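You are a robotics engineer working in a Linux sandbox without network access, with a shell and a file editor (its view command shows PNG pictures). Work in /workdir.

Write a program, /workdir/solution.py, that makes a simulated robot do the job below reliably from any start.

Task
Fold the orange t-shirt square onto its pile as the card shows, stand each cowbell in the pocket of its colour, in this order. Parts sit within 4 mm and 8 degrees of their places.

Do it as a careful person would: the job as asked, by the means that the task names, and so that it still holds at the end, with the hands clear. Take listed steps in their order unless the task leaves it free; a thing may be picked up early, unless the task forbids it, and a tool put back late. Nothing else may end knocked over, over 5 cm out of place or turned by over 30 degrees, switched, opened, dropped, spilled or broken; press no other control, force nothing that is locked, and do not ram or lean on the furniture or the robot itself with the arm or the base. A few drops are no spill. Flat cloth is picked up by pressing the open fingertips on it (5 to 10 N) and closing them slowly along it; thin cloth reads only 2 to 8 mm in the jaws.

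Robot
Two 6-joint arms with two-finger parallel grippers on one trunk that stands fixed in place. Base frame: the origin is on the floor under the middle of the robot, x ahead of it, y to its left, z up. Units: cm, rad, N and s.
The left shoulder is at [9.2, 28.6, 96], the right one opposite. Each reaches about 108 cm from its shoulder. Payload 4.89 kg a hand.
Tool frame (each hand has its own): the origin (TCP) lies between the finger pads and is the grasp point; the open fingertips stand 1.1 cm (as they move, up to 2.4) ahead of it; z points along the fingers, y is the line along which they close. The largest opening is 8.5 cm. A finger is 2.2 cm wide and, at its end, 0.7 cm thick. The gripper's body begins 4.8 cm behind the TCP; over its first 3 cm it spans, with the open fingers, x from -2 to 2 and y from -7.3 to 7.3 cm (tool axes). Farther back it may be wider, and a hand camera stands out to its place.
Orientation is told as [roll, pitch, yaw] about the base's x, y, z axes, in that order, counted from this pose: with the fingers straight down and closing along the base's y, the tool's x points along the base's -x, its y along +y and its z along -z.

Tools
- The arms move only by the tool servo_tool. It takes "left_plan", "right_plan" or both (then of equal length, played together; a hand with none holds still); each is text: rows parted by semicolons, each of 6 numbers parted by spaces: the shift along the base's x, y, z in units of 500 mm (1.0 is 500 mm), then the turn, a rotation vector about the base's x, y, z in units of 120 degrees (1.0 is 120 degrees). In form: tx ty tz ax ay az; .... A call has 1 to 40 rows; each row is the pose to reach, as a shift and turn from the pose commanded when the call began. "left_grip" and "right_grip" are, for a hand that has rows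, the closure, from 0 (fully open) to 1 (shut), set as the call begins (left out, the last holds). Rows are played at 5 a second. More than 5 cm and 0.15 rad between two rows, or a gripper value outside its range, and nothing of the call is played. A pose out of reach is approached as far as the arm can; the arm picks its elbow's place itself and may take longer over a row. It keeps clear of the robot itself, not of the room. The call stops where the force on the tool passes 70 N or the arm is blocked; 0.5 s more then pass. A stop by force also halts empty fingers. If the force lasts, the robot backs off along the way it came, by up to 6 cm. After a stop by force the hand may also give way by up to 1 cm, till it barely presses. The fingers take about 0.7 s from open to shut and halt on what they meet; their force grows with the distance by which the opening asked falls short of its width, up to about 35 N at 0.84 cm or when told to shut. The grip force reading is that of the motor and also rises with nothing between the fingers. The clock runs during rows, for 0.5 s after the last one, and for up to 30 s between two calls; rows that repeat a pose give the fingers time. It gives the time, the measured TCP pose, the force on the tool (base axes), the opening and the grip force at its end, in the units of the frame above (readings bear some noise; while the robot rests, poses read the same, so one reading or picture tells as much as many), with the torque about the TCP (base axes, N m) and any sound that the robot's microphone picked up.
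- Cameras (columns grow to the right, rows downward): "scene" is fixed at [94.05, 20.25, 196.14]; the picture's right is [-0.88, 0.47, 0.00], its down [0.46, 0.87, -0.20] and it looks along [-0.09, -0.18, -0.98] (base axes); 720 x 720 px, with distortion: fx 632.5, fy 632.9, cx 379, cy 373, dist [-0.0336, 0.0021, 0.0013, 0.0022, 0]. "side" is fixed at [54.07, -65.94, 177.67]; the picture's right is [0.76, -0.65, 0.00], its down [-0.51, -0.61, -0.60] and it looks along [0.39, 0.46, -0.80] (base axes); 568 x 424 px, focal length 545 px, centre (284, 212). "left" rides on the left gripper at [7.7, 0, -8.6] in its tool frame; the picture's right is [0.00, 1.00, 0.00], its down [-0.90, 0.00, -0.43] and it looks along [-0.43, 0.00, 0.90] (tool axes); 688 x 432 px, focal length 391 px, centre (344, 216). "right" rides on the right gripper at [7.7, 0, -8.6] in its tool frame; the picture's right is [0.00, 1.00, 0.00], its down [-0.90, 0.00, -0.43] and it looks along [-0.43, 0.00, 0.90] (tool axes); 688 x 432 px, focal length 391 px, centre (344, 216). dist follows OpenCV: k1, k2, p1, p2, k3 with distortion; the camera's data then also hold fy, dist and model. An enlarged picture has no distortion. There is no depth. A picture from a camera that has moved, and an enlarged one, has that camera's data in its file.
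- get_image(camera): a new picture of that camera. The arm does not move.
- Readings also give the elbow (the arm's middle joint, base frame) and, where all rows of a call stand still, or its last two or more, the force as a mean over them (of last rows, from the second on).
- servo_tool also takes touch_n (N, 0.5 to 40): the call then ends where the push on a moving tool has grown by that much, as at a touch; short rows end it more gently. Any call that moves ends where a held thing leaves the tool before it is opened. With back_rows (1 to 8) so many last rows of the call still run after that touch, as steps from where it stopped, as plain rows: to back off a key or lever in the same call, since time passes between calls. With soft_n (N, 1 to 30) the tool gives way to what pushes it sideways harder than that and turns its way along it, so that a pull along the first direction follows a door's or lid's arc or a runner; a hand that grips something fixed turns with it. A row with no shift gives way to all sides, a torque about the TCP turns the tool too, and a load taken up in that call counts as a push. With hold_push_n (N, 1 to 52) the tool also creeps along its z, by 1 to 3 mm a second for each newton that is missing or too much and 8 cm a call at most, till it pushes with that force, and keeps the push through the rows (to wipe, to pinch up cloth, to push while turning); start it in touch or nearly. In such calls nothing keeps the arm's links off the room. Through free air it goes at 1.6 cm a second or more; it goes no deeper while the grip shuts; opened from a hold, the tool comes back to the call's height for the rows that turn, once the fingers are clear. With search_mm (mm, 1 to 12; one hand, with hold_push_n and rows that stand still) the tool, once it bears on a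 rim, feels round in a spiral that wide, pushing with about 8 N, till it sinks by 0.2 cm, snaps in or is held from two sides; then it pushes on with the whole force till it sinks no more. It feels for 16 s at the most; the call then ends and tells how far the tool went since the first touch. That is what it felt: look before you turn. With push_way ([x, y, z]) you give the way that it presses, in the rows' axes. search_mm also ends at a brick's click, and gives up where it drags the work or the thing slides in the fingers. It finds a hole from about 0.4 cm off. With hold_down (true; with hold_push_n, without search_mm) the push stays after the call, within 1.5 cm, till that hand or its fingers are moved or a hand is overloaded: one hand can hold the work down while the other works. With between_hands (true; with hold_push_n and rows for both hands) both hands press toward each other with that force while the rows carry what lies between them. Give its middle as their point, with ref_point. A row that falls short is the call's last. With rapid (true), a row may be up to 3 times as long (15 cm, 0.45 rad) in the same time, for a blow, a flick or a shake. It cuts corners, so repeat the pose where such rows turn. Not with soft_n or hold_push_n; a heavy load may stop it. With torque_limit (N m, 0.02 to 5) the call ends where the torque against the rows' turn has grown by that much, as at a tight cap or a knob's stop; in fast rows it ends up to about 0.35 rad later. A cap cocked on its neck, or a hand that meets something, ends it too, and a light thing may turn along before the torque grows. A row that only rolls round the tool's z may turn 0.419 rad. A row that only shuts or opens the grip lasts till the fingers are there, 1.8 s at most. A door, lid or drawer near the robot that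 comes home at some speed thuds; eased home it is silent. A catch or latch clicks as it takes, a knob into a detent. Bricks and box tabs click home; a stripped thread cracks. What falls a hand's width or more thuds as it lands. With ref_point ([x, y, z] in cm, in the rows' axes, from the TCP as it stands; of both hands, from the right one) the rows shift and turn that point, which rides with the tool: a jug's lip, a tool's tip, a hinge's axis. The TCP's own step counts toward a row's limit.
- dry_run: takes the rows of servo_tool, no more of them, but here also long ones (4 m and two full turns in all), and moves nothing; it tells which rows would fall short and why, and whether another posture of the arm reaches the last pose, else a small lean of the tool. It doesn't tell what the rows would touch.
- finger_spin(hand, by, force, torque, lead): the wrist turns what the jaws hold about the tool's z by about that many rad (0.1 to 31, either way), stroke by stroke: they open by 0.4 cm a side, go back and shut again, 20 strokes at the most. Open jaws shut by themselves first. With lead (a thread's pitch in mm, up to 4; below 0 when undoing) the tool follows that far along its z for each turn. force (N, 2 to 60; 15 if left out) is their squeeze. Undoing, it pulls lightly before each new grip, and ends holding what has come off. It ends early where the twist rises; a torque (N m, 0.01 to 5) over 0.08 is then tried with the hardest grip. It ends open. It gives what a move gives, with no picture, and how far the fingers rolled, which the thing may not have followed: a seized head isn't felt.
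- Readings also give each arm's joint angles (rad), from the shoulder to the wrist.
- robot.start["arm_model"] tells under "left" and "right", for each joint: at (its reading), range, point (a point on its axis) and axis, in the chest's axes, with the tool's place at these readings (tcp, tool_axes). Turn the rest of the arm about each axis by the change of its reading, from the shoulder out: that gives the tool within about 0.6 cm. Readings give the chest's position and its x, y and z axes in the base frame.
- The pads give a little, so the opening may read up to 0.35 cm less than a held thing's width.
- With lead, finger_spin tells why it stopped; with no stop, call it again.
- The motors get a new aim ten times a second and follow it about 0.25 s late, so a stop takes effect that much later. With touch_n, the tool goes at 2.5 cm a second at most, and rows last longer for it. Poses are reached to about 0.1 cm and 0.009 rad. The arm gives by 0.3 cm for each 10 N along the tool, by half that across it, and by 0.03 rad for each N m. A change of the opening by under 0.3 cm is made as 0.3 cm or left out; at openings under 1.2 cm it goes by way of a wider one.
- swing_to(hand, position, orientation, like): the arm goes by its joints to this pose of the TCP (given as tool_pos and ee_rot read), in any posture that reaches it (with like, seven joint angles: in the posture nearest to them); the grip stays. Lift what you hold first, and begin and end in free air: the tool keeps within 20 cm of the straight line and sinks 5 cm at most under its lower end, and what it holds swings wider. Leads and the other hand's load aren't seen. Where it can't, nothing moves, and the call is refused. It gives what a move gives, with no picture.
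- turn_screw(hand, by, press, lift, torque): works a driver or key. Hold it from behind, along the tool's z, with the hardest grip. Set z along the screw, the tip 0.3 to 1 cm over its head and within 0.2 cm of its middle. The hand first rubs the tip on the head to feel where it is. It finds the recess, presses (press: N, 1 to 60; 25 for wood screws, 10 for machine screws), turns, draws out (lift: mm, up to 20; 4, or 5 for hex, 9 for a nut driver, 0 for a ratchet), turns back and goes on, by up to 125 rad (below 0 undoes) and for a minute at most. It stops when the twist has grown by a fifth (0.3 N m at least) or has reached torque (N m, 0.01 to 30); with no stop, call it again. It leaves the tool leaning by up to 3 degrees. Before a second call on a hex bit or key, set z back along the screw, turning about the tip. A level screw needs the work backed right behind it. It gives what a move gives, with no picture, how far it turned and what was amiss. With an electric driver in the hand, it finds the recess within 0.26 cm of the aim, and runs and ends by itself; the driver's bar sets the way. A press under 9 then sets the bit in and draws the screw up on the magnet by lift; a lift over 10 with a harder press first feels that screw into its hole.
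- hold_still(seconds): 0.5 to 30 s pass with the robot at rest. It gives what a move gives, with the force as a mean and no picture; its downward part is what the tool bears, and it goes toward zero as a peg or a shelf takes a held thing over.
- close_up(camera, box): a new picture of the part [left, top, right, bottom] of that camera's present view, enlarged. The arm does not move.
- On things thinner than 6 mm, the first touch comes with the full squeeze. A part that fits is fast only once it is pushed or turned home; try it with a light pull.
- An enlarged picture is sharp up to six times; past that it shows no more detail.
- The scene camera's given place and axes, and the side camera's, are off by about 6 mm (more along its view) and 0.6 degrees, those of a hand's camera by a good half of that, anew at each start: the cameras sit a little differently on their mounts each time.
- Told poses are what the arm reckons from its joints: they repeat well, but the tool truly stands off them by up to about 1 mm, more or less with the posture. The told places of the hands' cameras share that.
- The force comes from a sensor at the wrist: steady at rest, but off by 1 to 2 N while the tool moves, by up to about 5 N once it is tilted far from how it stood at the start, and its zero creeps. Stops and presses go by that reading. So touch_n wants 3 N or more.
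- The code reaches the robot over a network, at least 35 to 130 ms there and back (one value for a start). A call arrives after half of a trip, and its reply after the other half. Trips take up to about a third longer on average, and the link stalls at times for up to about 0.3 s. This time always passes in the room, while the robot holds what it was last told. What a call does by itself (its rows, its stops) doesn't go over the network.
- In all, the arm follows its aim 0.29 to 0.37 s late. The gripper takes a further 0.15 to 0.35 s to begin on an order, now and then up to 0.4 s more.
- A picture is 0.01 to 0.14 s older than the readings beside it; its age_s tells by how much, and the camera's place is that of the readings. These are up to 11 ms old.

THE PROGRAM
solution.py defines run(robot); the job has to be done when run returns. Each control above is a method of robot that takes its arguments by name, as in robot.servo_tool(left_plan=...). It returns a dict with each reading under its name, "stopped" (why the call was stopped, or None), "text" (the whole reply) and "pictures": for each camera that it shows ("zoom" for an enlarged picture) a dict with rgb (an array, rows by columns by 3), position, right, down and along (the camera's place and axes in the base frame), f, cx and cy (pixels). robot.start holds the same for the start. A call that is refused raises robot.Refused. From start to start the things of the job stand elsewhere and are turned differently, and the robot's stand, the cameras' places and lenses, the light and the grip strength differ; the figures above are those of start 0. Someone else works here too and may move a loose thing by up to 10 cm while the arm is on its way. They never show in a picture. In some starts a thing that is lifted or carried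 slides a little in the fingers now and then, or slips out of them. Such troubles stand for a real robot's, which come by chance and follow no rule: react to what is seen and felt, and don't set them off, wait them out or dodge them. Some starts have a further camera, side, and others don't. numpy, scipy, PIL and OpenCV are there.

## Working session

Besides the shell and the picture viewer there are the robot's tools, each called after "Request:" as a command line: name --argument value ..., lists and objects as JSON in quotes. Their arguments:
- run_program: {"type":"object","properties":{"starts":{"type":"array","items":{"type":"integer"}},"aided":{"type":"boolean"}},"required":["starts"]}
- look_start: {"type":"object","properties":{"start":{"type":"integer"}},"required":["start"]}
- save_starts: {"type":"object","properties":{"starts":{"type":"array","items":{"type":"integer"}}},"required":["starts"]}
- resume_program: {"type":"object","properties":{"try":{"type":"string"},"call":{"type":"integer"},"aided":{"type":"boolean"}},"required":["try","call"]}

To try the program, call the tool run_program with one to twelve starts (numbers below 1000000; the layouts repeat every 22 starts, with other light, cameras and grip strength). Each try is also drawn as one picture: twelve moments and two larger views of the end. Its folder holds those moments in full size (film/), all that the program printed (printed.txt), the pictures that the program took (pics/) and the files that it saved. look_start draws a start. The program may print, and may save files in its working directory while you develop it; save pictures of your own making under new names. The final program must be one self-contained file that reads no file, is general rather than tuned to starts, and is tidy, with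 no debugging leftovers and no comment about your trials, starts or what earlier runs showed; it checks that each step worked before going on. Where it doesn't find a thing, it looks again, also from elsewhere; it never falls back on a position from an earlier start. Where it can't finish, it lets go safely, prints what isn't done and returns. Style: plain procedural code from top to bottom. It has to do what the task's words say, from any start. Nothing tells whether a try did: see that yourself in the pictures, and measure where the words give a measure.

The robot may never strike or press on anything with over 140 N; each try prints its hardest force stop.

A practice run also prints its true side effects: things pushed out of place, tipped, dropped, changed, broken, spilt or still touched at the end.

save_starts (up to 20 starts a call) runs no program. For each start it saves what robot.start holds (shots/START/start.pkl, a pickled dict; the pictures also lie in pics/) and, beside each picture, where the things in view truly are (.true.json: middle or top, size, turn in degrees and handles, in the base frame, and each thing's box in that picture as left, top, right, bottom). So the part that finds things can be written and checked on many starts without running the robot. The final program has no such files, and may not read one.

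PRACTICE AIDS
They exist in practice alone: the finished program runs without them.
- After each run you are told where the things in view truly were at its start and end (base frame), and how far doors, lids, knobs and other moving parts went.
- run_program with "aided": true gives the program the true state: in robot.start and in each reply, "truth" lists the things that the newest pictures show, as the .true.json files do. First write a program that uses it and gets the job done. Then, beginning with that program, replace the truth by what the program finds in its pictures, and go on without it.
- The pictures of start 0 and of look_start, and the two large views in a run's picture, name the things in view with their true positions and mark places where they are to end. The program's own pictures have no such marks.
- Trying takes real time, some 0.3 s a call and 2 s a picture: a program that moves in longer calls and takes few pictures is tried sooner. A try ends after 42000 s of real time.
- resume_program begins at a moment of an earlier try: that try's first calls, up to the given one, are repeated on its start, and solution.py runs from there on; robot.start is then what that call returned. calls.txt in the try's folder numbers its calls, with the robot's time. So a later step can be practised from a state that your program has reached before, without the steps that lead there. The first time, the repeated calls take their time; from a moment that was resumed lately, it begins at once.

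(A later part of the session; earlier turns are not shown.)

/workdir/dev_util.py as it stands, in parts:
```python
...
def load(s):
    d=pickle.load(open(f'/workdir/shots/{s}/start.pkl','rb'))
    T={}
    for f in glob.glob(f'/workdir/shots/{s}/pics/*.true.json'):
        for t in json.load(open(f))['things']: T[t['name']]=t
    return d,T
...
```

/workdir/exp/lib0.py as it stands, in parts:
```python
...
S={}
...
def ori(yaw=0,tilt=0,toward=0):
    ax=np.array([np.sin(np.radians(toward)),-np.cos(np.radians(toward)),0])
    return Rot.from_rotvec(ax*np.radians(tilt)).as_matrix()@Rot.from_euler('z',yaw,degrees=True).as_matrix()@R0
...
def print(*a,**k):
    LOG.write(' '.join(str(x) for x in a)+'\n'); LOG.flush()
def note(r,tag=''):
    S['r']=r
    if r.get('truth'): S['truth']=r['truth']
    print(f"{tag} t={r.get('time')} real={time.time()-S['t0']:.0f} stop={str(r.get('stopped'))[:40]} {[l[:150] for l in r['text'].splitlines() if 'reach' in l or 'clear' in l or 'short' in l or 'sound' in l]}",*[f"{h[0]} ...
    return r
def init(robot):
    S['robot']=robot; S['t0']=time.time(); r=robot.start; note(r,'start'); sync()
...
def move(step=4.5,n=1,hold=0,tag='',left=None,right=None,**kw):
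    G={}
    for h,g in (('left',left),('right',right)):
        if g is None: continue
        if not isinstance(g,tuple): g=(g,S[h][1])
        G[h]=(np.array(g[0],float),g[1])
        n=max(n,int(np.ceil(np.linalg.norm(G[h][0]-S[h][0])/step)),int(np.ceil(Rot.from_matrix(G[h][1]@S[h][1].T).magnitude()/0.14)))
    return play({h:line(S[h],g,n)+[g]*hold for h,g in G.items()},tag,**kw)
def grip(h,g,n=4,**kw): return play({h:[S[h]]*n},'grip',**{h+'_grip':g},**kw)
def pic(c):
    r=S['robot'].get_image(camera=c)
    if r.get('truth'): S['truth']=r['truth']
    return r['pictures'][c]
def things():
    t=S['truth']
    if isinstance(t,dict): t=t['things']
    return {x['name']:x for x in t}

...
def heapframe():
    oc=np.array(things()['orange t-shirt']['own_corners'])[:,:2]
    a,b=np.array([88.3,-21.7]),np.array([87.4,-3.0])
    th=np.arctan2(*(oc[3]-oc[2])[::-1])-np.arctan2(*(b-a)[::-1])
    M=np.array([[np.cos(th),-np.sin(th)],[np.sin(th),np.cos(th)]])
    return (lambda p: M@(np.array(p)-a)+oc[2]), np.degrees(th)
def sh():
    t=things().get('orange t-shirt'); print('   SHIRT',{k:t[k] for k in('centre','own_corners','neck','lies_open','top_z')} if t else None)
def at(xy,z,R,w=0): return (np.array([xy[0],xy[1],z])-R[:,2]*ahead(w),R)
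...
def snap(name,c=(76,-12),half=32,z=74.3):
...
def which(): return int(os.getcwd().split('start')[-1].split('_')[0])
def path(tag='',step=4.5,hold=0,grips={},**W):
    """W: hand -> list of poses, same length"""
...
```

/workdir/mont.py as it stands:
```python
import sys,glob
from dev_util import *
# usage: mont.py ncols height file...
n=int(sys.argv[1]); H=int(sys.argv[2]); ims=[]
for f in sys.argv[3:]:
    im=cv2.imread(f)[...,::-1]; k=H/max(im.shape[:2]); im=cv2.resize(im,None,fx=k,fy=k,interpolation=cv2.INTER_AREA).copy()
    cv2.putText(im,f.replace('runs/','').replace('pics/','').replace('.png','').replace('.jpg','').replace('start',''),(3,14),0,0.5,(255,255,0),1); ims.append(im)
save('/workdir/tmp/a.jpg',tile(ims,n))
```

Request:
run_program --starts '[6,28,50,72,94,116,138]' --aided true

```text
start 6: the program ran to its end; ended at 23 s after 15 calls; force stops 0; side effects: none; picture: runs/005_start6/film.png
truly, at the start (base frame, cm): orange t-shirt middle [69.0, -11.6, 77.5], its own corners (two of the hem, then the upper outer ends) [[64.8, -13.5, 74.3], [68.9, -12.8, 74.1], [75.6, -17.0, 74.1], [63.9, -2.4, 74.1]], the middle of its top edge [73.6, -8.5, 74.7], 21% lying open; prize board middle [87.3, 26.4, 75.2], turned 162.0 degrees; gold cowbell middle [58.2, 27.5, 76.9], turned -72.0 degrees; silver cowbell middle [73.4, 45.1, 76.9], turned 92.0 degrees; red cowbell middle [75.2, 13.2, 76.9], turned -113.0 degrees; green cowbell middle [67.2, 35.0, 76.9], turned -163.0 degrees; blue cowbell middle [63.1, 15.7, 76.9], turned -52.0 degrees
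truly, at the end (base frame, cm): orange t-shirt middle [75.2, -11.6, 74.8], its own corners (two of the hem, then the upper outer ends) [[94.1, 4.5, 75.0], [87.6, -23.1, 74.2], [67.4, -33.4, 75.6], [64.5, 10.1, 74.9]], the middle of its top edge [75.7, -11.0, 74.6], 65% lying open; prize board middle [87.3, 26.4, 75.2], turned 162.0 degrees; gold cowbell middle [58.2, 27.5, 76.9], turned -72.0 degrees; silver cowbell middle [73.4, 45.1, 76.9], turned 92.0 degrees; red cowbell middle [75.2, 13.2, 76.9], turned -113.0 degrees; green cowbell middle [67.2, 35.0, 76.9], turned -163.0 degrees; blue cowbell middle [63.1, 15.7, 76.9], turned -52.0 degrees; folded orange t-shirt middle [69.9, -44.4, 77.1], turned -75.0 degrees; folded orange t-shirt middle [70.8, -43.2, 75.0], turned -78.0 degrees

start 28: the program ran to its end; ended at 27 s after 15 calls; force stops 0; side effects: none; picture: runs/005_start28/film.png
truly, at the start (base frame, cm): orange t-shirt middle [69.0, -11.6, 77.5], its own corners (two of the hem, then the upper outer ends) [[64.8, -13.5, 74.3], [68.9, -12.8, 74.1], [75.6, -17.0, 74.1], [63.9, -2.4, 74.1]], the middle of its top edge [73.6, -8.5, 74.7], 21% lying open; prize board middle [87.3, 26.4, 75.2], turned 162.0 degrees; gold cowbell middle [58.2, 27.5, 76.9], turned -72.0 degrees; silver cowbell middle [73.4, 45.1, 76.9], turned 92.0 degrees; red cowbell middle [75.2, 13.2, 76.9], turned -113.0 degrees; green cowbell middle [67.2, 35.0, 76.9], turned -163.0 degrees; blue cowbell middle [63.1, 15.7, 76.9], turned -52.0 degrees; folded orange t-shirt middle [69.9, -44.4, 77.1], turned -75.0 degrees
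truly, at the end (base frame, cm): orange t-shirt middle [83.4, -11.8, 75.2], its own corners (two of the hem, then the upper outer ends) [[66.7, 4.1, 74.2], [66.4, -27.1, 75.1], [87.9, -33.4, 76.4], [85.2, 9.5, 74.9]], the middle of its top edge [95.4, -11.7, 74.2], 64% lying open; prize board middle [87.3, 26.4, 75.2], turned 162.0 degrees; gold cowbell middle [58.2, 27.5, 76.9], turned -72.0 degrees; silver cowbell middle [73.4, 45.1, 76.9], turned 92.0 degrees; red cowbell middle [75.0, 13.4, 76.9], turned -116.0 degrees; green cowbell middle [67.2, 35.0, 76.9], turned -163.0 degrees; blue cowbell middle [63.1, 15.7, 76.9], turned -52.0 degrees; folded orange t-shirt middle [68.7, -45.6, 77.1], turned -69.0 degrees; folded orange t-shirt middle [69.9, -44.0, 75.0], turned -75.0 degrees

start 50: the program ran to its end; ended at 30 s after 16 calls; force stops 0; side effects: none; picture: runs/005_start50/film.png
truly, at the start (base frame, cm): orange t-shirt middle [69.0, -11.6, 77.5], its own corners (two of the hem, then the upper outer ends) [[64.8, -13.5, 74.3], [68.9, -12.8, 74.1], [75.6, -17.0, 74.1], [63.9, -2.4, 74.1]], the middle of its top edge [73.6, -8.5, 74.7], 21% lying open; prize board middle [87.3, 26.4, 75.2], turned 162.0 degrees; gold cowbell middle [58.2, 27.5, 76.9], turned -72.0 degrees; silver cowbell middle [73.4, 45.1, 76.9], turned 92.0 degrees; red cowbell middle [75.2, 13.2, 76.9], turned -113.0 degrees; green cowbell middle [67.2, 35.0, 76.9], turned -163.0 degrees; blue cowbell middle [63.1, 15.7, 76.9], turned -52.0 degrees
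truly, at the end (base frame, cm): orange t-shirt middle [78.2, -36.8, 77.1], its own corners (two of the hem, then the upper outer ends) [[80.4, -37.1, 74.1], [87.1, -32.7, 78.0], [59.0, -35.5, 75.7], [80.2, -34.1, 74.2]], the middle of its top edge [77.4, -27.4, 74.2], 31% lying open; prize board middle [87.3, 26.4, 75.2], turned 162.0 degrees; gold cowbell middle [58.2, 27.5, 76.9], turned -72.0 degrees; silver cowbell middle [73.4, 45.1, 76.9], turned 92.0 degrees; red cowbell middle [75.2, 13.2, 76.9], turned -113.0 degrees; green cowbell middle [67.2, 35.0, 76.9], turned -163.0 degrees; blue cowbell middle [63.1, 15.7, 76.9], turned -52.0 degrees; folded orange t-shirt middle [69.9, -44.4, 77.1], turned -75.0 degrees; folded orange t-shirt middle [70.8, -43.2, 75.0], turned -78.0 degrees

start 72: the program ran to its end; ended at 27 s after 16 calls; force stops 0; side effects: none; picture: runs/005_start72/film.png
truly, at the start (base frame, cm): orange t-shirt middle [69.0, -11.6, 77.5], its own corners (two of the hem, then the upper outer ends) [[64.8, -13.5, 74.3], [68.9, -12.8, 74.1], [75.6, -17.0, 74.1], [63.9, -2.4, 74.1]], the middle of its top edge [73.6, -8.5, 74.7], 21% lying open; prize board middle [87.3, 26.4, 75.2], turned 162.0 degrees; gold cowbell middle [58.2, 27.5, 76.9], turned -72.0 degrees; silver cowbell middle [73.4, 45.1, 76.9], turned 92.0 degrees; red cowbell middle [75.2, 13.2, 76.9], turned -113.0 degrees; green cowbell middle [67.2, 35.0, 76.9], turned -163.0 degrees; blue cowbell middle [63.1, 15.7, 76.9], turned -52.0 degrees
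truly, at the end (base frame, cm): orange t-shirt middle [72.9, -10.3, 74.9], its own corners (two of the hem, then the upper outer ends) [[94.6, 0.1, 74.3], [89.3, -23.4, 74.3], [60.7, -26.0, 74.3], [74.4, 7.2, 74.5]], the middle of its top edge [60.2, -4.5, 76.2], 74% lying open; prize board middle [87.3, 26.4, 75.2], turned 162.0 degrees; gold cowbell middle [58.2, 27.5, 76.9], turned -72.0 degrees; silver cowbell middle [73.4, 45.1, 76.9], turned 92.0 degrees; red cowbell middle [75.2, 13.2, 76.9], turned -113.0 degrees; green cowbell middle [67.2, 35.0, 76.9], turned -163.0 degrees; blue cowbell middle [63.1, 15.7, 76.9], turned -52.0 degrees; folded orange t-shirt middle [69.9, -44.4, 77.1], turned -75.0 degrees; folded orange t-shirt middle [70.8, -43.2, 75.0], turned -78.0 degrees

start 94: the program ran to its end; ended at 28 s after 16 calls; force stops 0; side effects: none; picture: runs/005_start94/film.png
truly, at the start (base frame, cm): orange t-shirt middle [69.0, -11.6, 77.5], its own corners (two of the hem, then the upper outer ends) [[64.8, -13.5, 74.3], [68.9, -12.8, 74.1], [75.6, -17.0, 74.1], [63.9, -2.4, 74.1]], the middle of its top edge [73.6, -8.5, 74.7], 21% lying open; prize board middle [87.3, 26.4, 75.2], turned 162.0 degrees; gold cowbell middle [58.2, 27.5, 76.9], turned -72.0 degrees; silver cowbell middle [73.4, 45.1, 76.9], turned 92.0 degrees; red cowbell middle [75.2, 13.2, 76.9], turned -113.0 degrees; green cowbell middle [67.2, 35.0, 76.9], turned -163.0 degrees; blue cowbell middle [63.1, 15.7, 76.9], turned -52.0 degrees
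truly, at the end (base frame, cm): orange t-shirt middle [83.5, -12.6, 75.0], its own corners (two of the hem, then the upper outer ends) [[64.8, 2.7, 74.2], [65.2, -26.3, 74.2], [89.2, -33.4, 75.4], [89.7, 10.3, 74.7]], the middle of its top edge [94.9, -14.1, 74.2], 67% lying open; prize board middle [87.3, 26.4, 75.2], turned 162.0 degrees; gold cowbell middle [58.2, 27.5, 76.9], turned -72.0 degrees; silver cowbell middle [73.4, 45.1, 76.9], turned 92.0 degrees; red cowbell middle [75.2, 13.2, 76.9], turned -113.0 degrees; green cowbell middle [67.2, 35.0, 76.9], turned -163.0 degrees; blue cowbell middle [63.1, 15.7, 76.9], turned -52.0 degrees; folded orange t-shirt middle [69.1, -45.0, 77.1], turned -73.0 degrees; folded orange t-shirt middle [70.6, -43.4, 75.0], turned -77.0 degrees

start 116: the program ran to its end; ended at 20 s after 14 calls; force stops 0; side effects: none; picture: runs/005_start116/film.png
truly, at the start (base frame, cm): orange t-shirt middle [69.0, -11.6, 77.5], its own corners (two of the hem, then the upper outer ends) [[64.8, -13.5, 74.3], [68.9, -12.8, 74.1], [75.6, -17.0, 74.1], [63.9, -2.4, 74.1]], the middle of its top edge [73.6, -8.5, 74.7], 21% lying open; prize board middle [87.3, 26.4, 75.2], turned 162.0 degrees; gold cowbell middle [58.2, 27.5, 76.9], turned -72.0 degrees; silver cowbell middle [73.4, 45.1, 76.9], turned 92.0 degrees; red cowbell middle [75.2, 13.2, 76.9], turned -113.0 degrees; green cowbell middle [67.2, 35.0, 76.9], turned -163.0 degrees; blue cowbell middle [63.1, 15.7, 76.9], turned -52.0 degrees; folded orange t-shirt middle [69.9, -44.4, 77.1], turned -75.0 degrees; folded orange t-shirt middle [70.8, -43.2, 75.0], turned -78.0 degrees
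truly, at the end (base frame, cm): orange t-shirt middle [73.6, -13.3, 75.8], its own corners (two of the hem, then the upper outer ends) [[64.9, -12.9, 74.4], [69.1, -14.5, 74.1], [75.5, -32.0, 75.7], [72.5, 8.4, 74.5]], the middle of its top edge [76.2, -12.7, 74.2], 33% lying open; prize board middle [87.3, 26.4, 75.2], turned 162.0 degrees; gold cowbell middle [58.2, 27.5, 76.9], turned -72.0 degrees; silver cowbell middle [73.4, 45.1, 76.9], turned 92.0 degrees; red cowbell middle [75.2, 13.2, 76.9], turned -113.0 degrees; green cowbell middle [67.2, 35.0, 76.9], turned -163.0 degrees; blue cowbell middle [63.1, 15.7, 76.9], turned -52.0 degrees; folded orange t-shirt middle [69.2, -45.7, 77.1], turned -72.0 degrees; folded orange t-shirt middle [70.6, -44.3, 75.0], turned -75.0 degrees

start 138: the program ran to its end; ended at 32 s after 16 calls; force stops 0; side effects: none; picture: runs/005_start138/film.png
truly, at the start (base frame, cm): orange t-shirt middle [69.0, -11.6, 77.5], its own corners (two of the hem, then the upper outer ends) [[64.8, -13.5, 74.3], [68.9, -12.8, 74.1], [75.6, -17.0, 74.1], [63.9, -2.4, 74.1]], the middle of its top edge [73.6, -8.5, 74.7], 21% lying open; prize board middle [87.3, 26.4, 75.2], turned 162.0 degrees; gold cowbell middle [58.2, 27.5, 76.9], turned -72.0 degrees; silver cowbell middle [73.4, 45.1, 76.9], turned 92.0 degrees; red cowbell middle [75.2, 13.2, 76.9], turned -113.0 degrees; green cowbell middle [67.2, 35.0, 76.9], turned -163.0 degrees; blue cowbell middle [63.1, 15.7, 76.9], turned -52.0 degrees
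truly, at the end (base frame, cm): orange t-shirt middle [78.6, -37.2, 77.1], its own corners (two of the hem, then the upper outer ends) [[81.6, -38.5, 74.6], [85.9, -33.0, 77.5], [59.2, -36.3, 74.7], [81.0, -35.3, 74.1]], the middle of its top edge [80.4, -28.1, 74.2], 30% lying open; prize board middle [87.3, 26.4, 75.2], turned 162.0 degrees; gold cowbell middle [58.2, 27.5, 76.9], turned -72.0 degrees; silver cowbell middle [73.4, 45.1, 76.9], turned 92.0 degrees; red cowbell middle [75.2, 13.2, 76.9], turned -113.0 degrees; green cowbell middle [67.2, 35.0, 76.9], turned -163.0 degrees; blue cowbell middle [63.1, 15.7, 76.9], turned -52.0 degrees; folded orange t-shirt middle [69.9, -44.4, 77.1], turned -75.0 degrees; folded orange t-shirt middle [70.8, -43.2, 75.0], turned -78.0 degrees
```

```bash
cd /workdir; python3 mont.py 4 450 runs/005_start*/s*free.jpg
```

```text
(no output)
```

View /workdir/tmp/a.jpg

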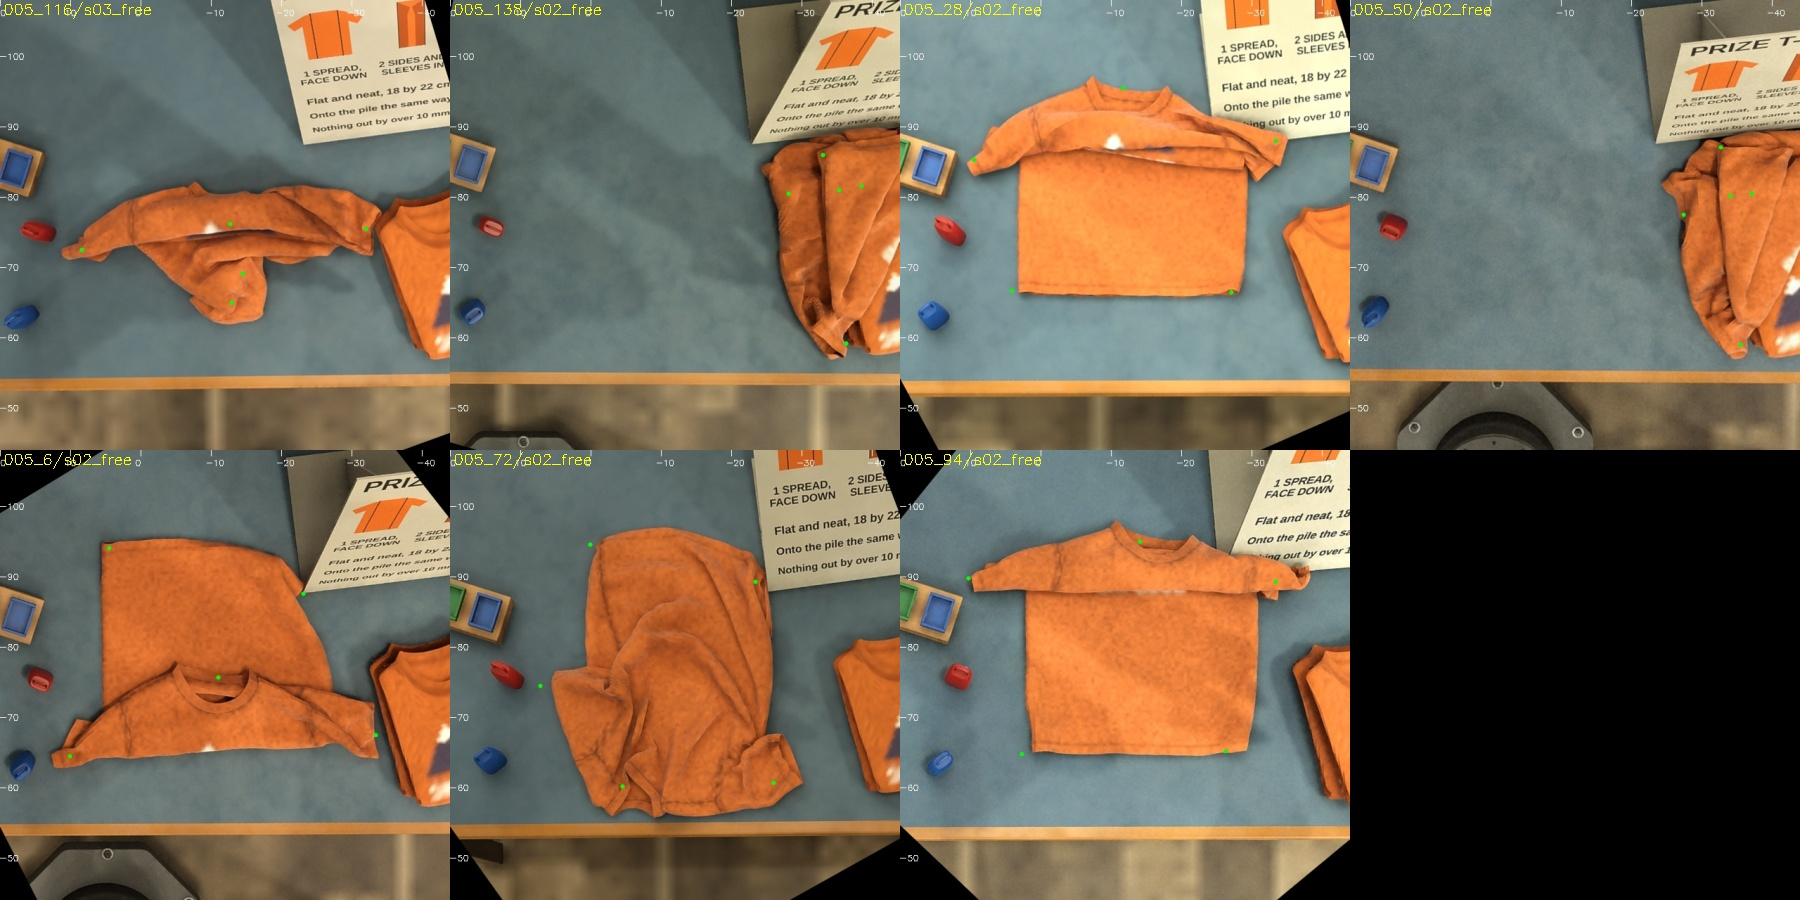

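```bash
cd /workdir
cat > exp/kin.py <<'EOF'
BASE={'left':np.array([6.,42,96]),'right':np.array([6.,-42,96])}
SIDE={'left':1.,'right':-1.}
UP=np.array([0,0,1.])
def arm(h,p,R):
    s=SIDE[h]; z=R[:,2]; W=p-24.2*z; d=W-BASE[h]; rho=np.hypot(d[0],d[1])
    phi=np.arctan2(d[1],d[0])+s*np.arcsin(min(1,13.4/rho))
    u=np.array([np.cos(phi),np.sin(phi),0]); v=np.array([-u[1],u[0],0])
    a=np.cross(z,v); sn=np.linalg.norm(a); a/=sn
    W2=W-10*a; e=W2-BASE[h]; eu,ez=e@u,e[2]; D=np.hypot(eu,ez)
    c=np.clip((42.5**2+D*D-39.2**2)/(2*42.5*D),-1,1); el=np.arctan2(ez,eu)+np.arccos(c)
    E=BASE[h]+42.5*(np.cos(el)*u+np.sin(el)*UP)
    q6=np.arctan2(-R[:,1]@a,-R[:,0]@a)
    W1=W2+s*12.7*v
    return dict(spare=81.65-D,q6=q6,sn=sn,W=W,W2=W2,W1=W1,E=E-s*.7*v,Eu=E-s*13.8*v,Sh=BASE[h]-s*13.8*v,phi=phi,v=v,a=a)
EOF
python3 - <<'EOF'
import numpy as np
from scipy.spatial.transform import Rotation as Rot
exec(open('exp/kin.py').read())
R0=np.diag([-1.,1,-1])
for h,p,e in [('left',[61.43,41.52,107.69],[0,0,0]),('left',[50,50,104.99],[-1.394,0,0]),('left',[70.18,25.11,95],[0,0,-1.585]),('right',[69.99,-52.02,80.28],[0,0,0]),('right',[72.28,-13.4,126.39],[0,0,0])]:
    a=arm(h,np.array(p),Rot.from_euler('xyz',e).as_matrix()@R0); print(h,{k:np.round(a[k],3) for k in('spare','q6','phi','E','sn')})
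EOF
grep -a "real=" runs/005_start28/log.txt | cut -c1-250;  grep -a "real=" runs/005_start72/log.txt | cut -c1-250
```

```text
left {'spare': np.float64(25.033), 'q6': np.float64(-0.235), 'phi': np.float64(0.235), 'E': array([ 11.121,  42.509, 138.193]), 'sn': np.float64(1.0)}
left {'spare': np.float64(26.296), 'q6': np.float64(-1.425), 'phi': np.float64(0.876), 'E': array([ 16.108,  53.023, 135.788]), 'sn': np.float64(0.776)}
left {'spare': np.float64(21.959), 'q6': np.float64(-1.531), 'phi': np.float64(-0.054), 'E': array([ 24.691,  40.288, 134.137]), 'sn': np.float64(1.0)}
right {'spare': np.float64(27.612), 'q6': np.float64(0.364), 'phi': np.float64(-0.364), 'E': array([ 29.005, -50.008, 130.834]), 'sn': np.float64(1.0)}
right {'spare': np.float64(-0.16), 'q6': np.float64(-0.221), 'phi': np.float64(0.221), 'E': array([ 36.734, -34.389, 124.359]), 'sn': np.float64(1.0)}
start t=0.0 real=0 stop=None [] l [53.38, 42.03, 105.13] F[0.0, 0.0, 0.0] w8.51 g0.1 r [54.77, -11.84, 103.99] F[0.0, 0.0, 0.0] w8.51 g0.1
 t=4.0 real=9 stop=None [] l [62.43, -1.04, 93.96] F[-0.1, -0.6, -0.7] w5.03 g0.0 r [77.6, -21.23, 94.05] F[-0.6, -0.2, 0.7] w5.03 g0.2
down t=7.1 real=59 stop=None [] l [62.51, -4.02, 76.43] F[-0.6, -0.3, 6.8] w5.07 g1.1 r [77.63, -18.2, 76.57] F[0.0, -0.9, 3.6] w5.03 g0.5
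shut t=10.7 real=207 stop=None [] l [62.43, -4.07, 76.73] F[-0.8, -1.9, 11.0] w0.41 g41.1 r [77.64, -18.21, 76.77] F[-1.7, -0.8, 7.4] w0.22 g41.2
lift t=15.0 real=361 stop=None [] l [61.98, 11.02, 110.16] F[-0.4, -1.6, -1.1] w0.41 g41.1 r [62.0, -34.95, 110.18] F[-0.6, 0.3, 0.7] w0.22 g41.1
lay t=20.5 real=519 stop=None [] l [83.46, 8.66, 76.83] F[1.4, -1.6, -0.2] w0.41 g40.4 r [83.64, -32.63, 77.39] F[3.6, -3.0, 12.6] w0.22 g40.7
open t=23.3 real=602 stop=None [] l [83.48, 8.64, 76.84] F[2.1, -0.6, 1.7] w3.44 g0.0 r [83.53, -32.67, 77.38] F[-0.6, -2.0, 3.7] w3.44 g0.0
away t=26.6 real=637 stop=None [] l [54.99, 40.0, 105.0] F[0.3, -0.6, 0.0] w3.4 g0.1 r [50.02, -58.02, 105.06] F[-0.2, 0.3, 1.1] w3.44 g0.0
start t=0.0 real=0 stop=None [] l [52.65, 31.02, 101.78] F[0.0, 0.0, 0.0] w8.51 g0.0 r [55.22, -9.63, 106.67] F[0.0, 0.0, 0.0] w8.51 g0.1
 t=2.4 real=7 stop=None [] l [72.52, 2.82, 94.0] F[-0.4, -0.4, -0.5] w5.05 g0.0 r [78.55, -16.37, 93.97] F[0.9, 0.5, 0.7] w5.05 g0.0
down t=4.3 real=21 stop=None [] l [72.55, -0.14, 77.07] F[-0.6, 0.3, 1.3] w5.05 g0.1 r [78.55, -13.33, 77.17] F[0.5, -0.4, 1.8] w5.05 g0.1
shut t=6.7 real=92 stop=None [] l [72.38, -0.03, 76.56] F[-4.5, 1.8, 8.8] w0.19 g38.8 r [78.7, -13.4, 76.67] F[1.3, -0.2, 5.1] w0.23 g30.7
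lift t=12.2 real=271 stop=None [] l [62.01, -1.97, 122.15] F[-0.8, 0.2, -0.5] w0.15 g38.8 r [61.94, -22.03, 122.18] F[0.1, -0.7, 0.3] w0.19 g38.8
stretch t=14.6 real=322 stop=stopped in row 2 (left hand): the force  [] l [62.02, 1.35, 122.2] F[-1.4, -2.2, -0.9] w0.15 g38.6 r [61.97, -25.29, 122.18] F[0.2, 1.5, 0.4] w0.19 g38.6
lay t=20.6 real=454 stop=None [] l [55.56, 0.28, 76.68] F[1.1, 0.0, 0.6] w0.15 g38.3 r [55.68, -24.35, 76.75] F[-2.4, -2.4, -2.2] w0.19 g39.0
open t=23.2 real=506 stop=None [] l [55.51, 0.31, 76.72] F[0.2, 0.8, 2.8] w3.53 g0.2 r [55.59, -24.33, 76.76] F[-2.3, -2.6, -0.3] w3.5 g0.0
away t=26.4 real=537 stop=None [] l [54.99, 40.04, 104.98] F[-0.7, -0.2, 0.0] w3.46 g0.0 r [49.97, -58.04, 105.06] F[-0.2, 0.3, 0.1] w3.38 g0.1
```

```bash
cd /workdir; cat >> exp/kin.py <<'EOF'
def capsules(h,p,R,w=0):
    k=arm(h,p,R); z=R[:,2]; cam=p+R@[7.7,0,-9.5]; y=R[:,1]*(w/2+.5)
    return k,[(k['Sh'],k['Eu'],5.8),(k['Eu'],k['E'],6),(k['E'],k['W1'],4.3),(k['W1'],k['W2'],4.6),(k['W2'],k['W'],4.6),(k['W']-5*z,p-13*z,4.4),(p-13*z,p-8*z,4.4),(p-5*z-y,p-5*z+y,2.4),(p-2*z,p+1.2*z,1.2),(cam,cam,2.8)]
def segd(a,b,c,d):
    t=np.linspace(0,1,12)[:,None]; P=a+(b-a)*t; e=d-c; u=np.clip((P-c)@e/max(e@e,1e-9),0,1)[:,None]
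    return np.linalg.norm(P-c-u*e,axis=1).min()
def clear(l,r):
    A=capsules('left',*l)[1]; B=capsules('right',*r)[1]
    return min(segd(a,b,c,d)-ra-rb for a,b,ra in A for c,d,rb in B)
def audit(plans):
    n=len(next(iter(plans.values()))); P={h:plans.get(h,[S[h]]*n) for h in SIDE}; out=''
    for h in plans:
        K=[capsules(h,*q) for q in P[h]]
        out+=' %s: spare %.1f q6 %.1f..%.1f sn %.2f low %.1f'%(h[0],min(k['spare'] for k,c in K),min(k['q6'] for k,c in K),max(k['q6'] for k,c in K),min(k['sn'] for k,c in K),min(min(a[2],b[2])-r for k,c in K for a,b,r in c[:8]+c[9:])-74)
    return out+' clear %.1f'%min(clear(l,r) for l,r in zip(P['left'],P['right']))
_play=play
def play(plans,tag='',**kw):
    if os.environ.get('MOCK'): print('  AUDIT',tag,len(next(iter(plans.values()))),audit(plans))
    return _play(plans,tag,**kw)
EOF
cat > mock.py <<'EOF'
import sys,os,pickle,numpy as np
from scipy.spatial.transform import Rotation as Rot
from dev_util import load
R0=np.diag([-1.,1,-1])
class Mock:
    class Refused(Exception): pass
    def __init__(s,k):
        d,T=load(k%22); s.start=d; d['truth']=list(T.values()); s.t=0
        s.P={h:(np.array(d[h+'_tool_pos']),np.eye(3)) for h in('left','right')}; s.w={'left':8.5,'right':8.5}
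    def rep(s,**k):
        r=dict(s.start); r['text']=''; r['time']=round(s.t,1); r.pop('truth')
        for h in s.P: r[h+'_tool_pos']=list(np.round(s.P[h][0],2)); r[h+'_ee_rot']=list(Rot.from_matrix(s.P[h][1]).as_euler('xyz')); r[h+'_gripper_width']=s.w[h]
        r.update(k); return r
    def servo_tool(s,**k):
        for h in s.P:
            if h+'_plan' not in k: continue
            rows=np.array([[float(x) for x in r.split()] for r in k[h+'_plan'].split(';')]); assert len(rows)<=40
            D=np.diff(np.vstack([np.zeros(6),rows]),axis=0); assert np.linalg.norm(D[:,:3],axis=1).max()*50<=(15 if k.get('rapid') else 5.001)
            p,R=s.P[h]; s.P[h]=(p+rows[-1,:3]*50,Rot.from_rotvec(rows[-1,3:]*np.radians(120)).as_matrix()@R)
            if h+'_grip' in k: s.w[h]=8.5*(1-k[h+'_grip'])
        s.t+=len(rows)*.2+.6
        return s.rep()
    def get_image(s,camera): return s.rep(pictures={camera:s.start['pictures'][camera]})
    def close_up(s,camera,box): return s.rep(pictures={'zoom':s.start['pictures'][camera]})
if __name__=='__main__':
    k=int(sys.argv[1]); os.environ['MOCK']='1'; d=f'/workdir/tmp/mock_start{k}'; os.makedirs(d,exist_ok=True); os.chdir(d)
    if os.path.exists('log.txt'): os.remove('log.txt')
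    G={}; exec(open('/workdir/solution.py').read(),G); m=Mock(k); G['run'](m); print('time',m.t)
    print(''.join(l for l in open('log.txt') if 'AUDIT' in l))
EOF
cat > exp/common.py <<'EOF'
MOCK=os.environ.get('MOCK')
def tip(h): return S[h][0]+S[h][1][:,2]*2.4
def pair(x,z,half,y0,fwd,inw=15):
    Rf=ori(0,fwd,0)@R0.T
    return at((x,y0+half),z,Rf@ori(-90,inw,-90)),at((x,y0-half),z,Rf@ori(90,inw,90))
def go(L,tag,**kw): return path(tag,left=[a for a,b in L],right=[b for a,b in L],**kw)
def G(w): return float(np.clip(1-w/8.5,0,1))
def back(h,d,up=0): return (S[h][0]-S[h][1][:,2]*d+UP*up,S[h][1])
def away(**kw):
    path('away',left=[back('left',4,2),back('left',4,8),(np.array([48,42,103.]),ori(-90))],right=[back('right',4,2),back('right',4,8),(np.array([48,-48,103.]),ori(90))],**kw)
def release(w=3.0,hands=('left','right')):
    play({h:[(S[h][0]+UP*0.06*(i+1),S[h][1]) for i in range(3)] for h in hands},'open',**{h+'_grip':G(w) for h in hands})
def pinch(w,z=None,press=0.0,**A):
    """A: hand -> (xy,R)"""
    z=z or {}; Z=lambda h:z.get(h,74.2)
    path('over',**{h:[at(p,Z(h)+9,R,w)] for h,(p,R) in A.items()},**{h+'_grip':G(w) for h in A})
    path('down',step=3,hold=1,**{h:[at(p,Z(h)+1.5,R,w),at(p,Z(h)-0.1-press,R,w)] for h,(p,R) in A.items()})
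    for h in A: pic(h)
    move(n=4,tag='shut',**{h:at(p,Z(h)-0.15-press,R) for h,(p,R) in A.items()},**{h+'_grip':1 for h in A})
    for h in A: pic(h)
def shift_bell(name,to):
    b=things()[name+' cowbell']; c=b['centre']; yaw=(b['yaw']+90)%180-90; R=ori(yaw)
    path('bell',left=[(np.array([c[0],c[1],92]),R),(np.array([c[0],c[1],77.3]),R)],left_grip=G(5.5),hold=1)
    grip('left',1,1)
    path('bell',left=[(np.array([c[0],c[1],88]),R),(np.array([*to,88]),R),(np.array([*to,79]),R),(np.array([*to,77.3]),R)],hold=1)
    grip('left',G(5),1); move(left=[*to,95])
def oc():
    t=things()['orange t-shirt']; return np.array(t['own_corners'])[:,:2],np.array(t['neck'])[:2]
def stage1(y0,xe):
    F,th=heapframe(); pl,pr=F((85.3,-4.2)),F((89.6,-23.4))
    move(left=at(pl+[0,3],92,ori(th-90,15,th-90),5),right=at(pr-[0,3],92,ori(th+52,15,th+52),5))
    pinch(5.0,dict(left=74.35,right=74.4),left=(pl,ori(th-90,15,th-90)),right=(pr,ori(th+52,15,th+52)))
    a=(np.array([pl[0],pl[1]+1,95.]),S['left'][1]); b=(np.array([pr[0],pr[1]-1,95.]),S['right'][1]); h0=22
    go([(a,b),pair(62,108,h0,y0,0,25),pair(xe-6,106,h0,y0,0),pair(xe-5,98,h0,y0,0),pair(xe+12,90,h0,y0,0),pair(xe+29,85,h0,y0,20),pair(xe+29,82,h0-1,y0,25),pair(xe+22,75,h0-2,y0,25)],'lay1',step=4.2)
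    release(3.5); away(); snap('lay1',(70,y0))
EOF
cat > exp/e4.py <<'EOF'
def tl(yaw,fwd,inw=0,toward=0): return ori(0,fwd,0)@R0.T@ori(yaw,inw,toward)
def run(robot):
    init(robot); k=which()//22; y0=-2; xe=54
    shift_bell('red',(91,42)); stage1(y0,xe)
    C,N=oc()
    if MOCK: C=np.array([[57.7,14,],[57.4,-17],[78,-23],[76,19]]); N=np.array([86.4,-2])
    # shoulder lateral, mode, opening
    sl,ms,mh,w={0:(15,'b','b',3.5),1:(13.2,'a','a',3.5),2:(18,'b','b',3.5),3:(15.5,'b','b',5),4:(15,'a','d',3.5),5:(15,'b','b',3.5),6:(15,'a','a',3.5),7:(13,'b','b',3.5)}[k]
    edge=-2.4-max(0,sl-13.2)*0.6
    if ms=='b': ps=N+[edge-1.3,sl]; ys=0; ss=sl-w/2
    else: ps=N+[edge-(w/2-1.0),sl]; ys=90; ss=sl-1
    hc=C[0]+[-0.6,0.0]
    if mh=='b': ph=hc+[1.8,-(w/2-1)]; yh=0; sh_=16.25-(w-1)
    elif mh=='a': ph=hc+[w/2-1,-1.3]; yh=90; sh_=16.25-2.3
    else: ph=hc+[1,-1]; yh=45; sh_=16.25-2.5
    Rh=ori(yh); Rs=ori(ys) if ys==0 else ori(ys,20,90)
    if ys==0: Rs=ori(0,20,0)
    pinch(w,left=(ph,Rh),right=(ps,Rs))
    def two(x,z,half,fwd,dx=0,dz=0): return at((x,y0+2+half),z,tl(yh-90,fwd)),at((x+dx,y0+2-half),z+dz,tl(ys-90,fwd))
    m=(ph+ps)/2
    L=[(at(ph,84,Rh),at(ps,84,Rs))]
    for f,z,half in((0.25,97,15),(0.6,110,16.5),(1,118,17)):
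        a=np.radians(180-90*f); c=m*(1-f)+np.array([72,y0+2])*f; u=np.array([np.cos(a),np.sin(a)])
        L.append((at(c+half*u,z,ori(yh-90*f)),at(c-half*u,z,ori(ys-90*f,20*(1-f),45))))
    go(L,'lift2',step=4.2); pic('scene');pic('side');sh()
    go([two(72,118,22,0)],'stretch',touch_n=3); half=(tip('left')[1]-tip('right')[1])/2-0.5
    if MOCK: half=19
    print('half',half); pic('scene');pic('side');sh()
    xc=65; dx=sh_-ss; xl=xc-sh_
    go([two(90,117,half,55,dx),two(91,110,half,55,dx),two(72,91,half,45,dx),two(xl+4,78,half,45,dx),two(xl,75.3,half,45,dx)],'lay2',step=4)
    snap('lay2',(70,y0))
    def fold(f,hgt):
        out=[]
        for s,e in((sh_,0),(ss,0)):
            r=s-9.3; out.append((xc-9.3-r*np.cos(f*np.pi),75+hgt*r*np.sin(f*np.pi)+0.3*f))
        return two(out[0][0],out[0][1],half,45-85*f,out[1][0]-out[0][0],out[1][1]-out[0][1])
    go([fold(f,0.7) for f in(.25,.5,.75,1)],'fold1',step=2,hold=1); pic('left');pic('right')
    release(3.0); away(); snap('fold1',(70,y0))
    C,N=oc()
    if MOCK: C=np.array([[63,20],[81,20],[87,-12],[60,-12]]); N=np.array([65,-21])
    xc=(N[0]+C[1][0]-15.6)/2; w=3.5
    if k%2==0:
        ph=C[1]+[0.3-(w/2-1),-1.3]; ps=C[2]+[-0.5,1.2]; yh=-90; ys=-110; f0=0; inner=(w/2,w/2)
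    else:
        ph=C[1]+[-1.0,0.6-(w/2-1)]; ps=C[2]+[-0.8,0.6]; yh=0; ys=25; f0=20; inner=(1,1)
    ph=np.array(ph); Rh=ori(yh,f0,yh if f0 else 0); Rs=ori(ys,f0,ys if f0 else 0)
    pinch(w,left=(ph,Rh),right=(ps,Rs))
    def fold2(f,hgt):
        out=[]
        for p,R,i in((ph,Rh,inner[0]),(ps,Rs,inner[1])):
            r=p[0]-i-xc-9.3; x=xc+9.3+r*np.cos(f*np.pi)+i*(1-f)**2
            out.append(at((x,p[1]),74.5+hgt*r*np.sin(f*np.pi)+0.9*f,tl(0,(45-f0)*f if f0==0 else (45-f0)*f)@R0.T@R))
        return tuple(out)
    go([fold2(f,0.7) for f in(.15,.3,.5,.7,.85,1)],'fold2',step=3,hold=1); pic('left');pic('right')
    release(3.0); away(); snap('fold2',(70,y0))
    move(left=(np.array([50,5,108]),ori(0))); pic('left'); pic('side')
EOF
cat exp/lib0.py exp/kin.py exp/common.py exp/e4.py > solution.py; python3 mock.py 5;  python3 mock.py 27 | tail -16
```

```text
time 79.0
  AUDIT bell 17  l: spare 19.3 q6 -0.4..1.2 sn 1.00 low 5.9 clear 10.1
  AUDIT grip 1  l: spare 22.4 q6 1.2..1.2 sn 1.00 low 5.9 clear 13.6
  AUDIT bell 16  l: spare 6.0 q6 0.7..1.2 sn 1.00 low 5.9 clear 10.5
  AUDIT grip 1  l: spare 7.5 q6 0.7..0.7 sn 1.00 low 5.9 clear 29.6
  AUDIT  4  l: spare 4.2 q6 0.7..0.7 sn 1.00 low 10.3 clear 29.7
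  AUDIT  17  l: spare 5.7 q6 -1.1..0.6 sn 0.97 low 16.2 r: spare 15.5 q6 -0.3..1.0 sn 0.98 low 16.2 clear 21.0
  AUDIT over 3  l: spare 20.7 q6 -1.1..-1.1 sn 0.97 low 13.8 r: spare 16.0 q6 1.0..1.0 sn 0.98 low 13.9 clear 15.2
  AUDIT down 5  l: spare 21.7 q6 -1.1..-1.1 sn 0.97 low 4.7 r: spare 17.0 q6 1.0..1.0 sn 0.98 low 4.8 clear 15.2
  AUDIT shut 4  l: spare 22.3 q6 -1.1..-1.1 sn 0.97 low 4.8 r: spare 17.6 q6 1.0..1.0 sn 0.98 low 4.8 clear 15.3
  AUDIT lay1 32  l: spare 18.8 q6 -1.6..-1.1 sn 0.91 low 4.9 r: spare 14.3 q6 1.0..1.7 sn 0.91 low 4.9 clear 15.5
  AUDIT open 3  l: spare 30.5 q6 -1.5..-1.5 sn 0.97 low 4.9 r: spare 31.6 q6 1.6..1.6 sn 0.97 low 4.9 clear 36.6
  AUDIT away 13  l: spare 31.5 q6 -1.9..-1.5 sn 0.97 low 7.8 r: spare 32.5 q6 1.6..2.0 sn 0.96 low 7.8 clear 37.6
  AUDIT over 16  l: spare 31.1 q6 -1.7..0.3 sn 1.00 low 14.1 r: spare 5.4 q6 -0.5..1.8 sn 0.98 low 13.7 clear -1.5
  AUDIT down 5  l: spare 31.7 q6 0.3..0.3 sn 1.00 low 5.0 r: spare 5.6 q6 -0.5..-0.5 sn 0.98 low 4.6 clear -1.5
  AUDIT shut 4  l: spare 32.7 q6 0.3..0.3 sn 1.00 low 5.0 r: spare 5.9 q6 -0.5..-0.5 sn 0.98 low 4.6 clear -1.5
  AUDIT lift2 17  l: spare 5.0 q6 -1.4..0.3 sn 1.00 low 8.4 r: spare 3.4 q6 -1.7..-0.5 sn 0.98 low 7.9 clear -1.5
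  AUDIT stretch 2  l: spare 5.7 q6 -1.5..-1.4 sn 1.00 low 16.2 r: spare 5.7 q6 -1.7..-1.7 sn 1.00 low 16.2 clear 24.1
  AUDIT lay2 24  l: spare 8.0 q6 -1.5..-1.3 sn 0.97 low 3.8 r: spare 8.0 q6 -1.8..-1.7 sn 0.98 low 3.8 clear 23.1
  AUDIT fold1 13  l: spare 15.4 q6 -1.5..-1.3 sn 0.98 low 4.2 r: spare 15.9 q6 -1.8..-1.7 sn 0.98 low 4.2 clear 23.1
  AUDIT open 3  l: spare 15.4 q6 -1.5..-1.5 sn 1.00 low 4.3 r: spare 15.9 q6 -1.7..-1.7 sn 1.00 low 4.3 clear 23.1
  AUDIT away 27  l: spare 11.0 q6 -1.9..-1.5 sn 1.00 low 7.0 r: spare 11.5 q6 -1.7..2.0 sn 0.94 low 7.0 clear 23.1
  AUDIT over 20  l: spare 13.3 q6 -1.9..-1.4 sn 1.00 low 14.1 r: spare 5.1 q6 -3.1..3.1 sn 1.00 low 14.1 clear 16.7
  AUDIT down 5  l: spare 13.8 q6 -1.4..-1.4 sn 1.00 low 5.0 r: spare 5.5 q6 -2.1..-2.1 sn 1.00 low 5.0 clear 16.7
  AUDIT shut 4  l: spare 14.5 q6 -1.4..-1.4 sn 1.00 low 5.0 r: spare 6.2 q6 -2.1..-2.1 sn 1.00 low 5.0 clear 16.7
  AUDIT fold2 15  l: spare 16.5 q6 -1.4..-1.4 sn 0.99 low 3.9 r: spare 8.3 q6 -2.2..-2.1 sn 0.96 low 3.9 clear 15.1
  AUDIT open 3  l: spare 38.7 q6 -1.4..-1.4 sn 0.99 low 3.9 r: spare 39.7 q6 -2.2..-2.2 sn 0.96 low 4.0 clear 15.1
  AUDIT away 25  l: spare 38.5 q6 -1.9..-1.4 sn 0.99 low 6.5 r: spare 38.2 q6 -3.1..3.1 sn 0.90 low 6.5 clear 15.1
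  AUDIT  12  l: spare 23.2 q6 -1.7..0.5 sn 1.00 low 16.2 clear 38.4

  AUDIT down 5  l: spare 32.3 q6 1.9..1.9 sn 1.00 low 5.0 r: spare 3.2 q6 1.2..1.2 sn 0.95 low 4.6 clear 12.5
  AUDIT shut 4  l: spare 33.4 q6 1.9..1.9 sn 1.00 low 5.0 r: spare 3.6 q6 1.2..1.2 sn 0.95 low 4.6 clear 12.5
  AUDIT lift2 17  l: spare 5.0 q6 0.2..1.9 sn 1.00 low 8.4 r: spare 2.8 q6 -0.2..1.2 sn 0.95 low 7.9 clear 12.5
  AUDIT stretch 2  l: spare 5.7 q6 0.1..0.1 sn 1.00 low 16.2 r: spare 5.7 q6 -0.1..-0.1 sn 1.00 low 16.2 clear 29.8
  AUDIT lay2 24  l: spare 8.0 q6 0.1..0.2 sn 0.97 low 1.5 r: spare 7.9 q6 -0.2..-0.1 sn 0.98 low 1.5 clear 27.1
  AUDIT fold1 13  l: spare 15.2 q6 0.1..0.2 sn 0.98 low 3.8 r: spare 16.9 q6 -0.2..-0.1 sn 0.98 low 3.5 clear 28.8
  AUDIT open 3  l: spare 15.2 q6 0.1..0.1 sn 1.00 low 4.6 r: spare 16.9 q6 -0.1..-0.1 sn 1.00 low 4.6 clear 28.8
  AUDIT away 17  l: spare 10.8 q6 -1.9..0.1 sn 0.99 low 7.3 r: spare 12.5 q6 -0.1..2.0 sn 0.99 low 7.3 clear 28.8
  AUDIT over 13  l: spare 23.1 q6 -1.7..0.1 sn 1.00 low 13.7 r: spare 14.9 q6 0.2..1.9 sn 0.99 low 13.7 clear 24.6
  AUDIT down 5  l: spare 23.4 q6 0.1..0.1 sn 1.00 low 4.6 r: spare 15.2 q6 0.2..0.2 sn 1.00 low 4.6 clear 24.6
  AUDIT shut 4  l: spare 23.8 q6 0.1..0.1 sn 1.00 low 4.6 r: spare 15.5 q6 0.2..0.2 sn 1.00 low 4.6 clear 24.6
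  AUDIT fold2 15  l: spare 24.8 q6 0.1..0.1 sn 0.99 low 1.6 r: spare 16.8 q6 0.2..0.2 sn 1.00 low 2.0 clear 24.0
  AUDIT open 3  l: spare 39.4 q6 0.1..0.1 sn 0.99 low 1.6 r: spare 42.0 q6 0.2..0.2 sn 1.00 low 2.1 clear 24.2
  AUDIT away 17  l: spare 38.5 q6 -1.9..0.1 sn 0.98 low 4.2 r: spare 38.2 q6 0.2..2.0 sn 0.97 low 4.6 clear 24.5
  AUDIT  12  l: spare 23.2 q6 -1.7..0.5 sn 1.00 low 16.2 clear 38.4
```

```bash
cd /workdir; python3 - <<'EOF'
s=open('exp/common.py').read()
s=s.replace("(np.array([48,42,103.]),ori(-90))","(np.array([46,45,103.]),ori(yawof('left')))").replace("(np.array([48,-48,103.]),ori(90))","(np.array([46,-50,103.]),ori(yawof('right')))")
s=s.replace("def away(","def yawof(h): y=S[h][1][:,1]; return np.degrees(np.arctan2(-y[0],y[1]))\ndef away(")
open('exp/common.py','w').write(s)
s=open('exp/e4.py').read()
s=s.replace("    if ys==0: Rs=ori(0,20,0)\n","    if ys==0: Rs=ori(0,12,0)\n    if yh==0: Rh=ori(0,33,0)\n    T=45 if ys==0 else 36\n")
s=s.replace("ori(yh-90*f))","ori(yh-90*f,25*(1-f),0))").replace("half,45,dx)","half,T,dx)").replace("half,45-85*f","half,T-(T+40)*f").replace("(45-f0)*f if f0==0 else (45-f0)*f","(45 if f0==0 else 16)*f")
s=s.replace("yh=-90; ys=-110","yh=-90; ys=70").replace("def run(robot):","def run(robot):\n    global pinch")
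s=s.replace("    global pinch\n","")
open('exp/e4.py','w').write(s)
EOF
cat exp/lib0.py exp/kin.py exp/common.py exp/e4.py > solution.py; cat > aud.sh <<'EOF'
for s in "$@"; do echo "== $s"; python3 mock.py $s | python3 -c "
import sys,re
for l in sys.stdin:
    if 'AUDIT' not in l:
        if l.strip(): print(l.rstrip())
        continue
    f=lambda k:[float(x) for x in re.findall(k+r' (-?[\d.]+?)(?: |$)',l.strip())]
    q=[abs(float(x)) for m in re.findall(r'q6 (-?\d\.\d)\.\.(-?\d\.\d)',l) for x in m]
    if min(f('spare'))<0.7 or min(f('low'))<1.5 or min(f('clear'))<3 or max(q)>2.9 or min(f('sn'))<.4: print(l.rstrip())
"; done
EOF
bash aud.sh 5 27 49 71 93 115 137 159
```

```text
== 5
time 74.40000000000002
== 27
time 73.80000000000001
== 49
time 74.80000000000001
== 71
time 73.00000000000001
== 93
time 73.20000000000002
== 115
time 73.00000000000001
== 137
time 74.40000000000002
== 159
time 73.00000000000001
```

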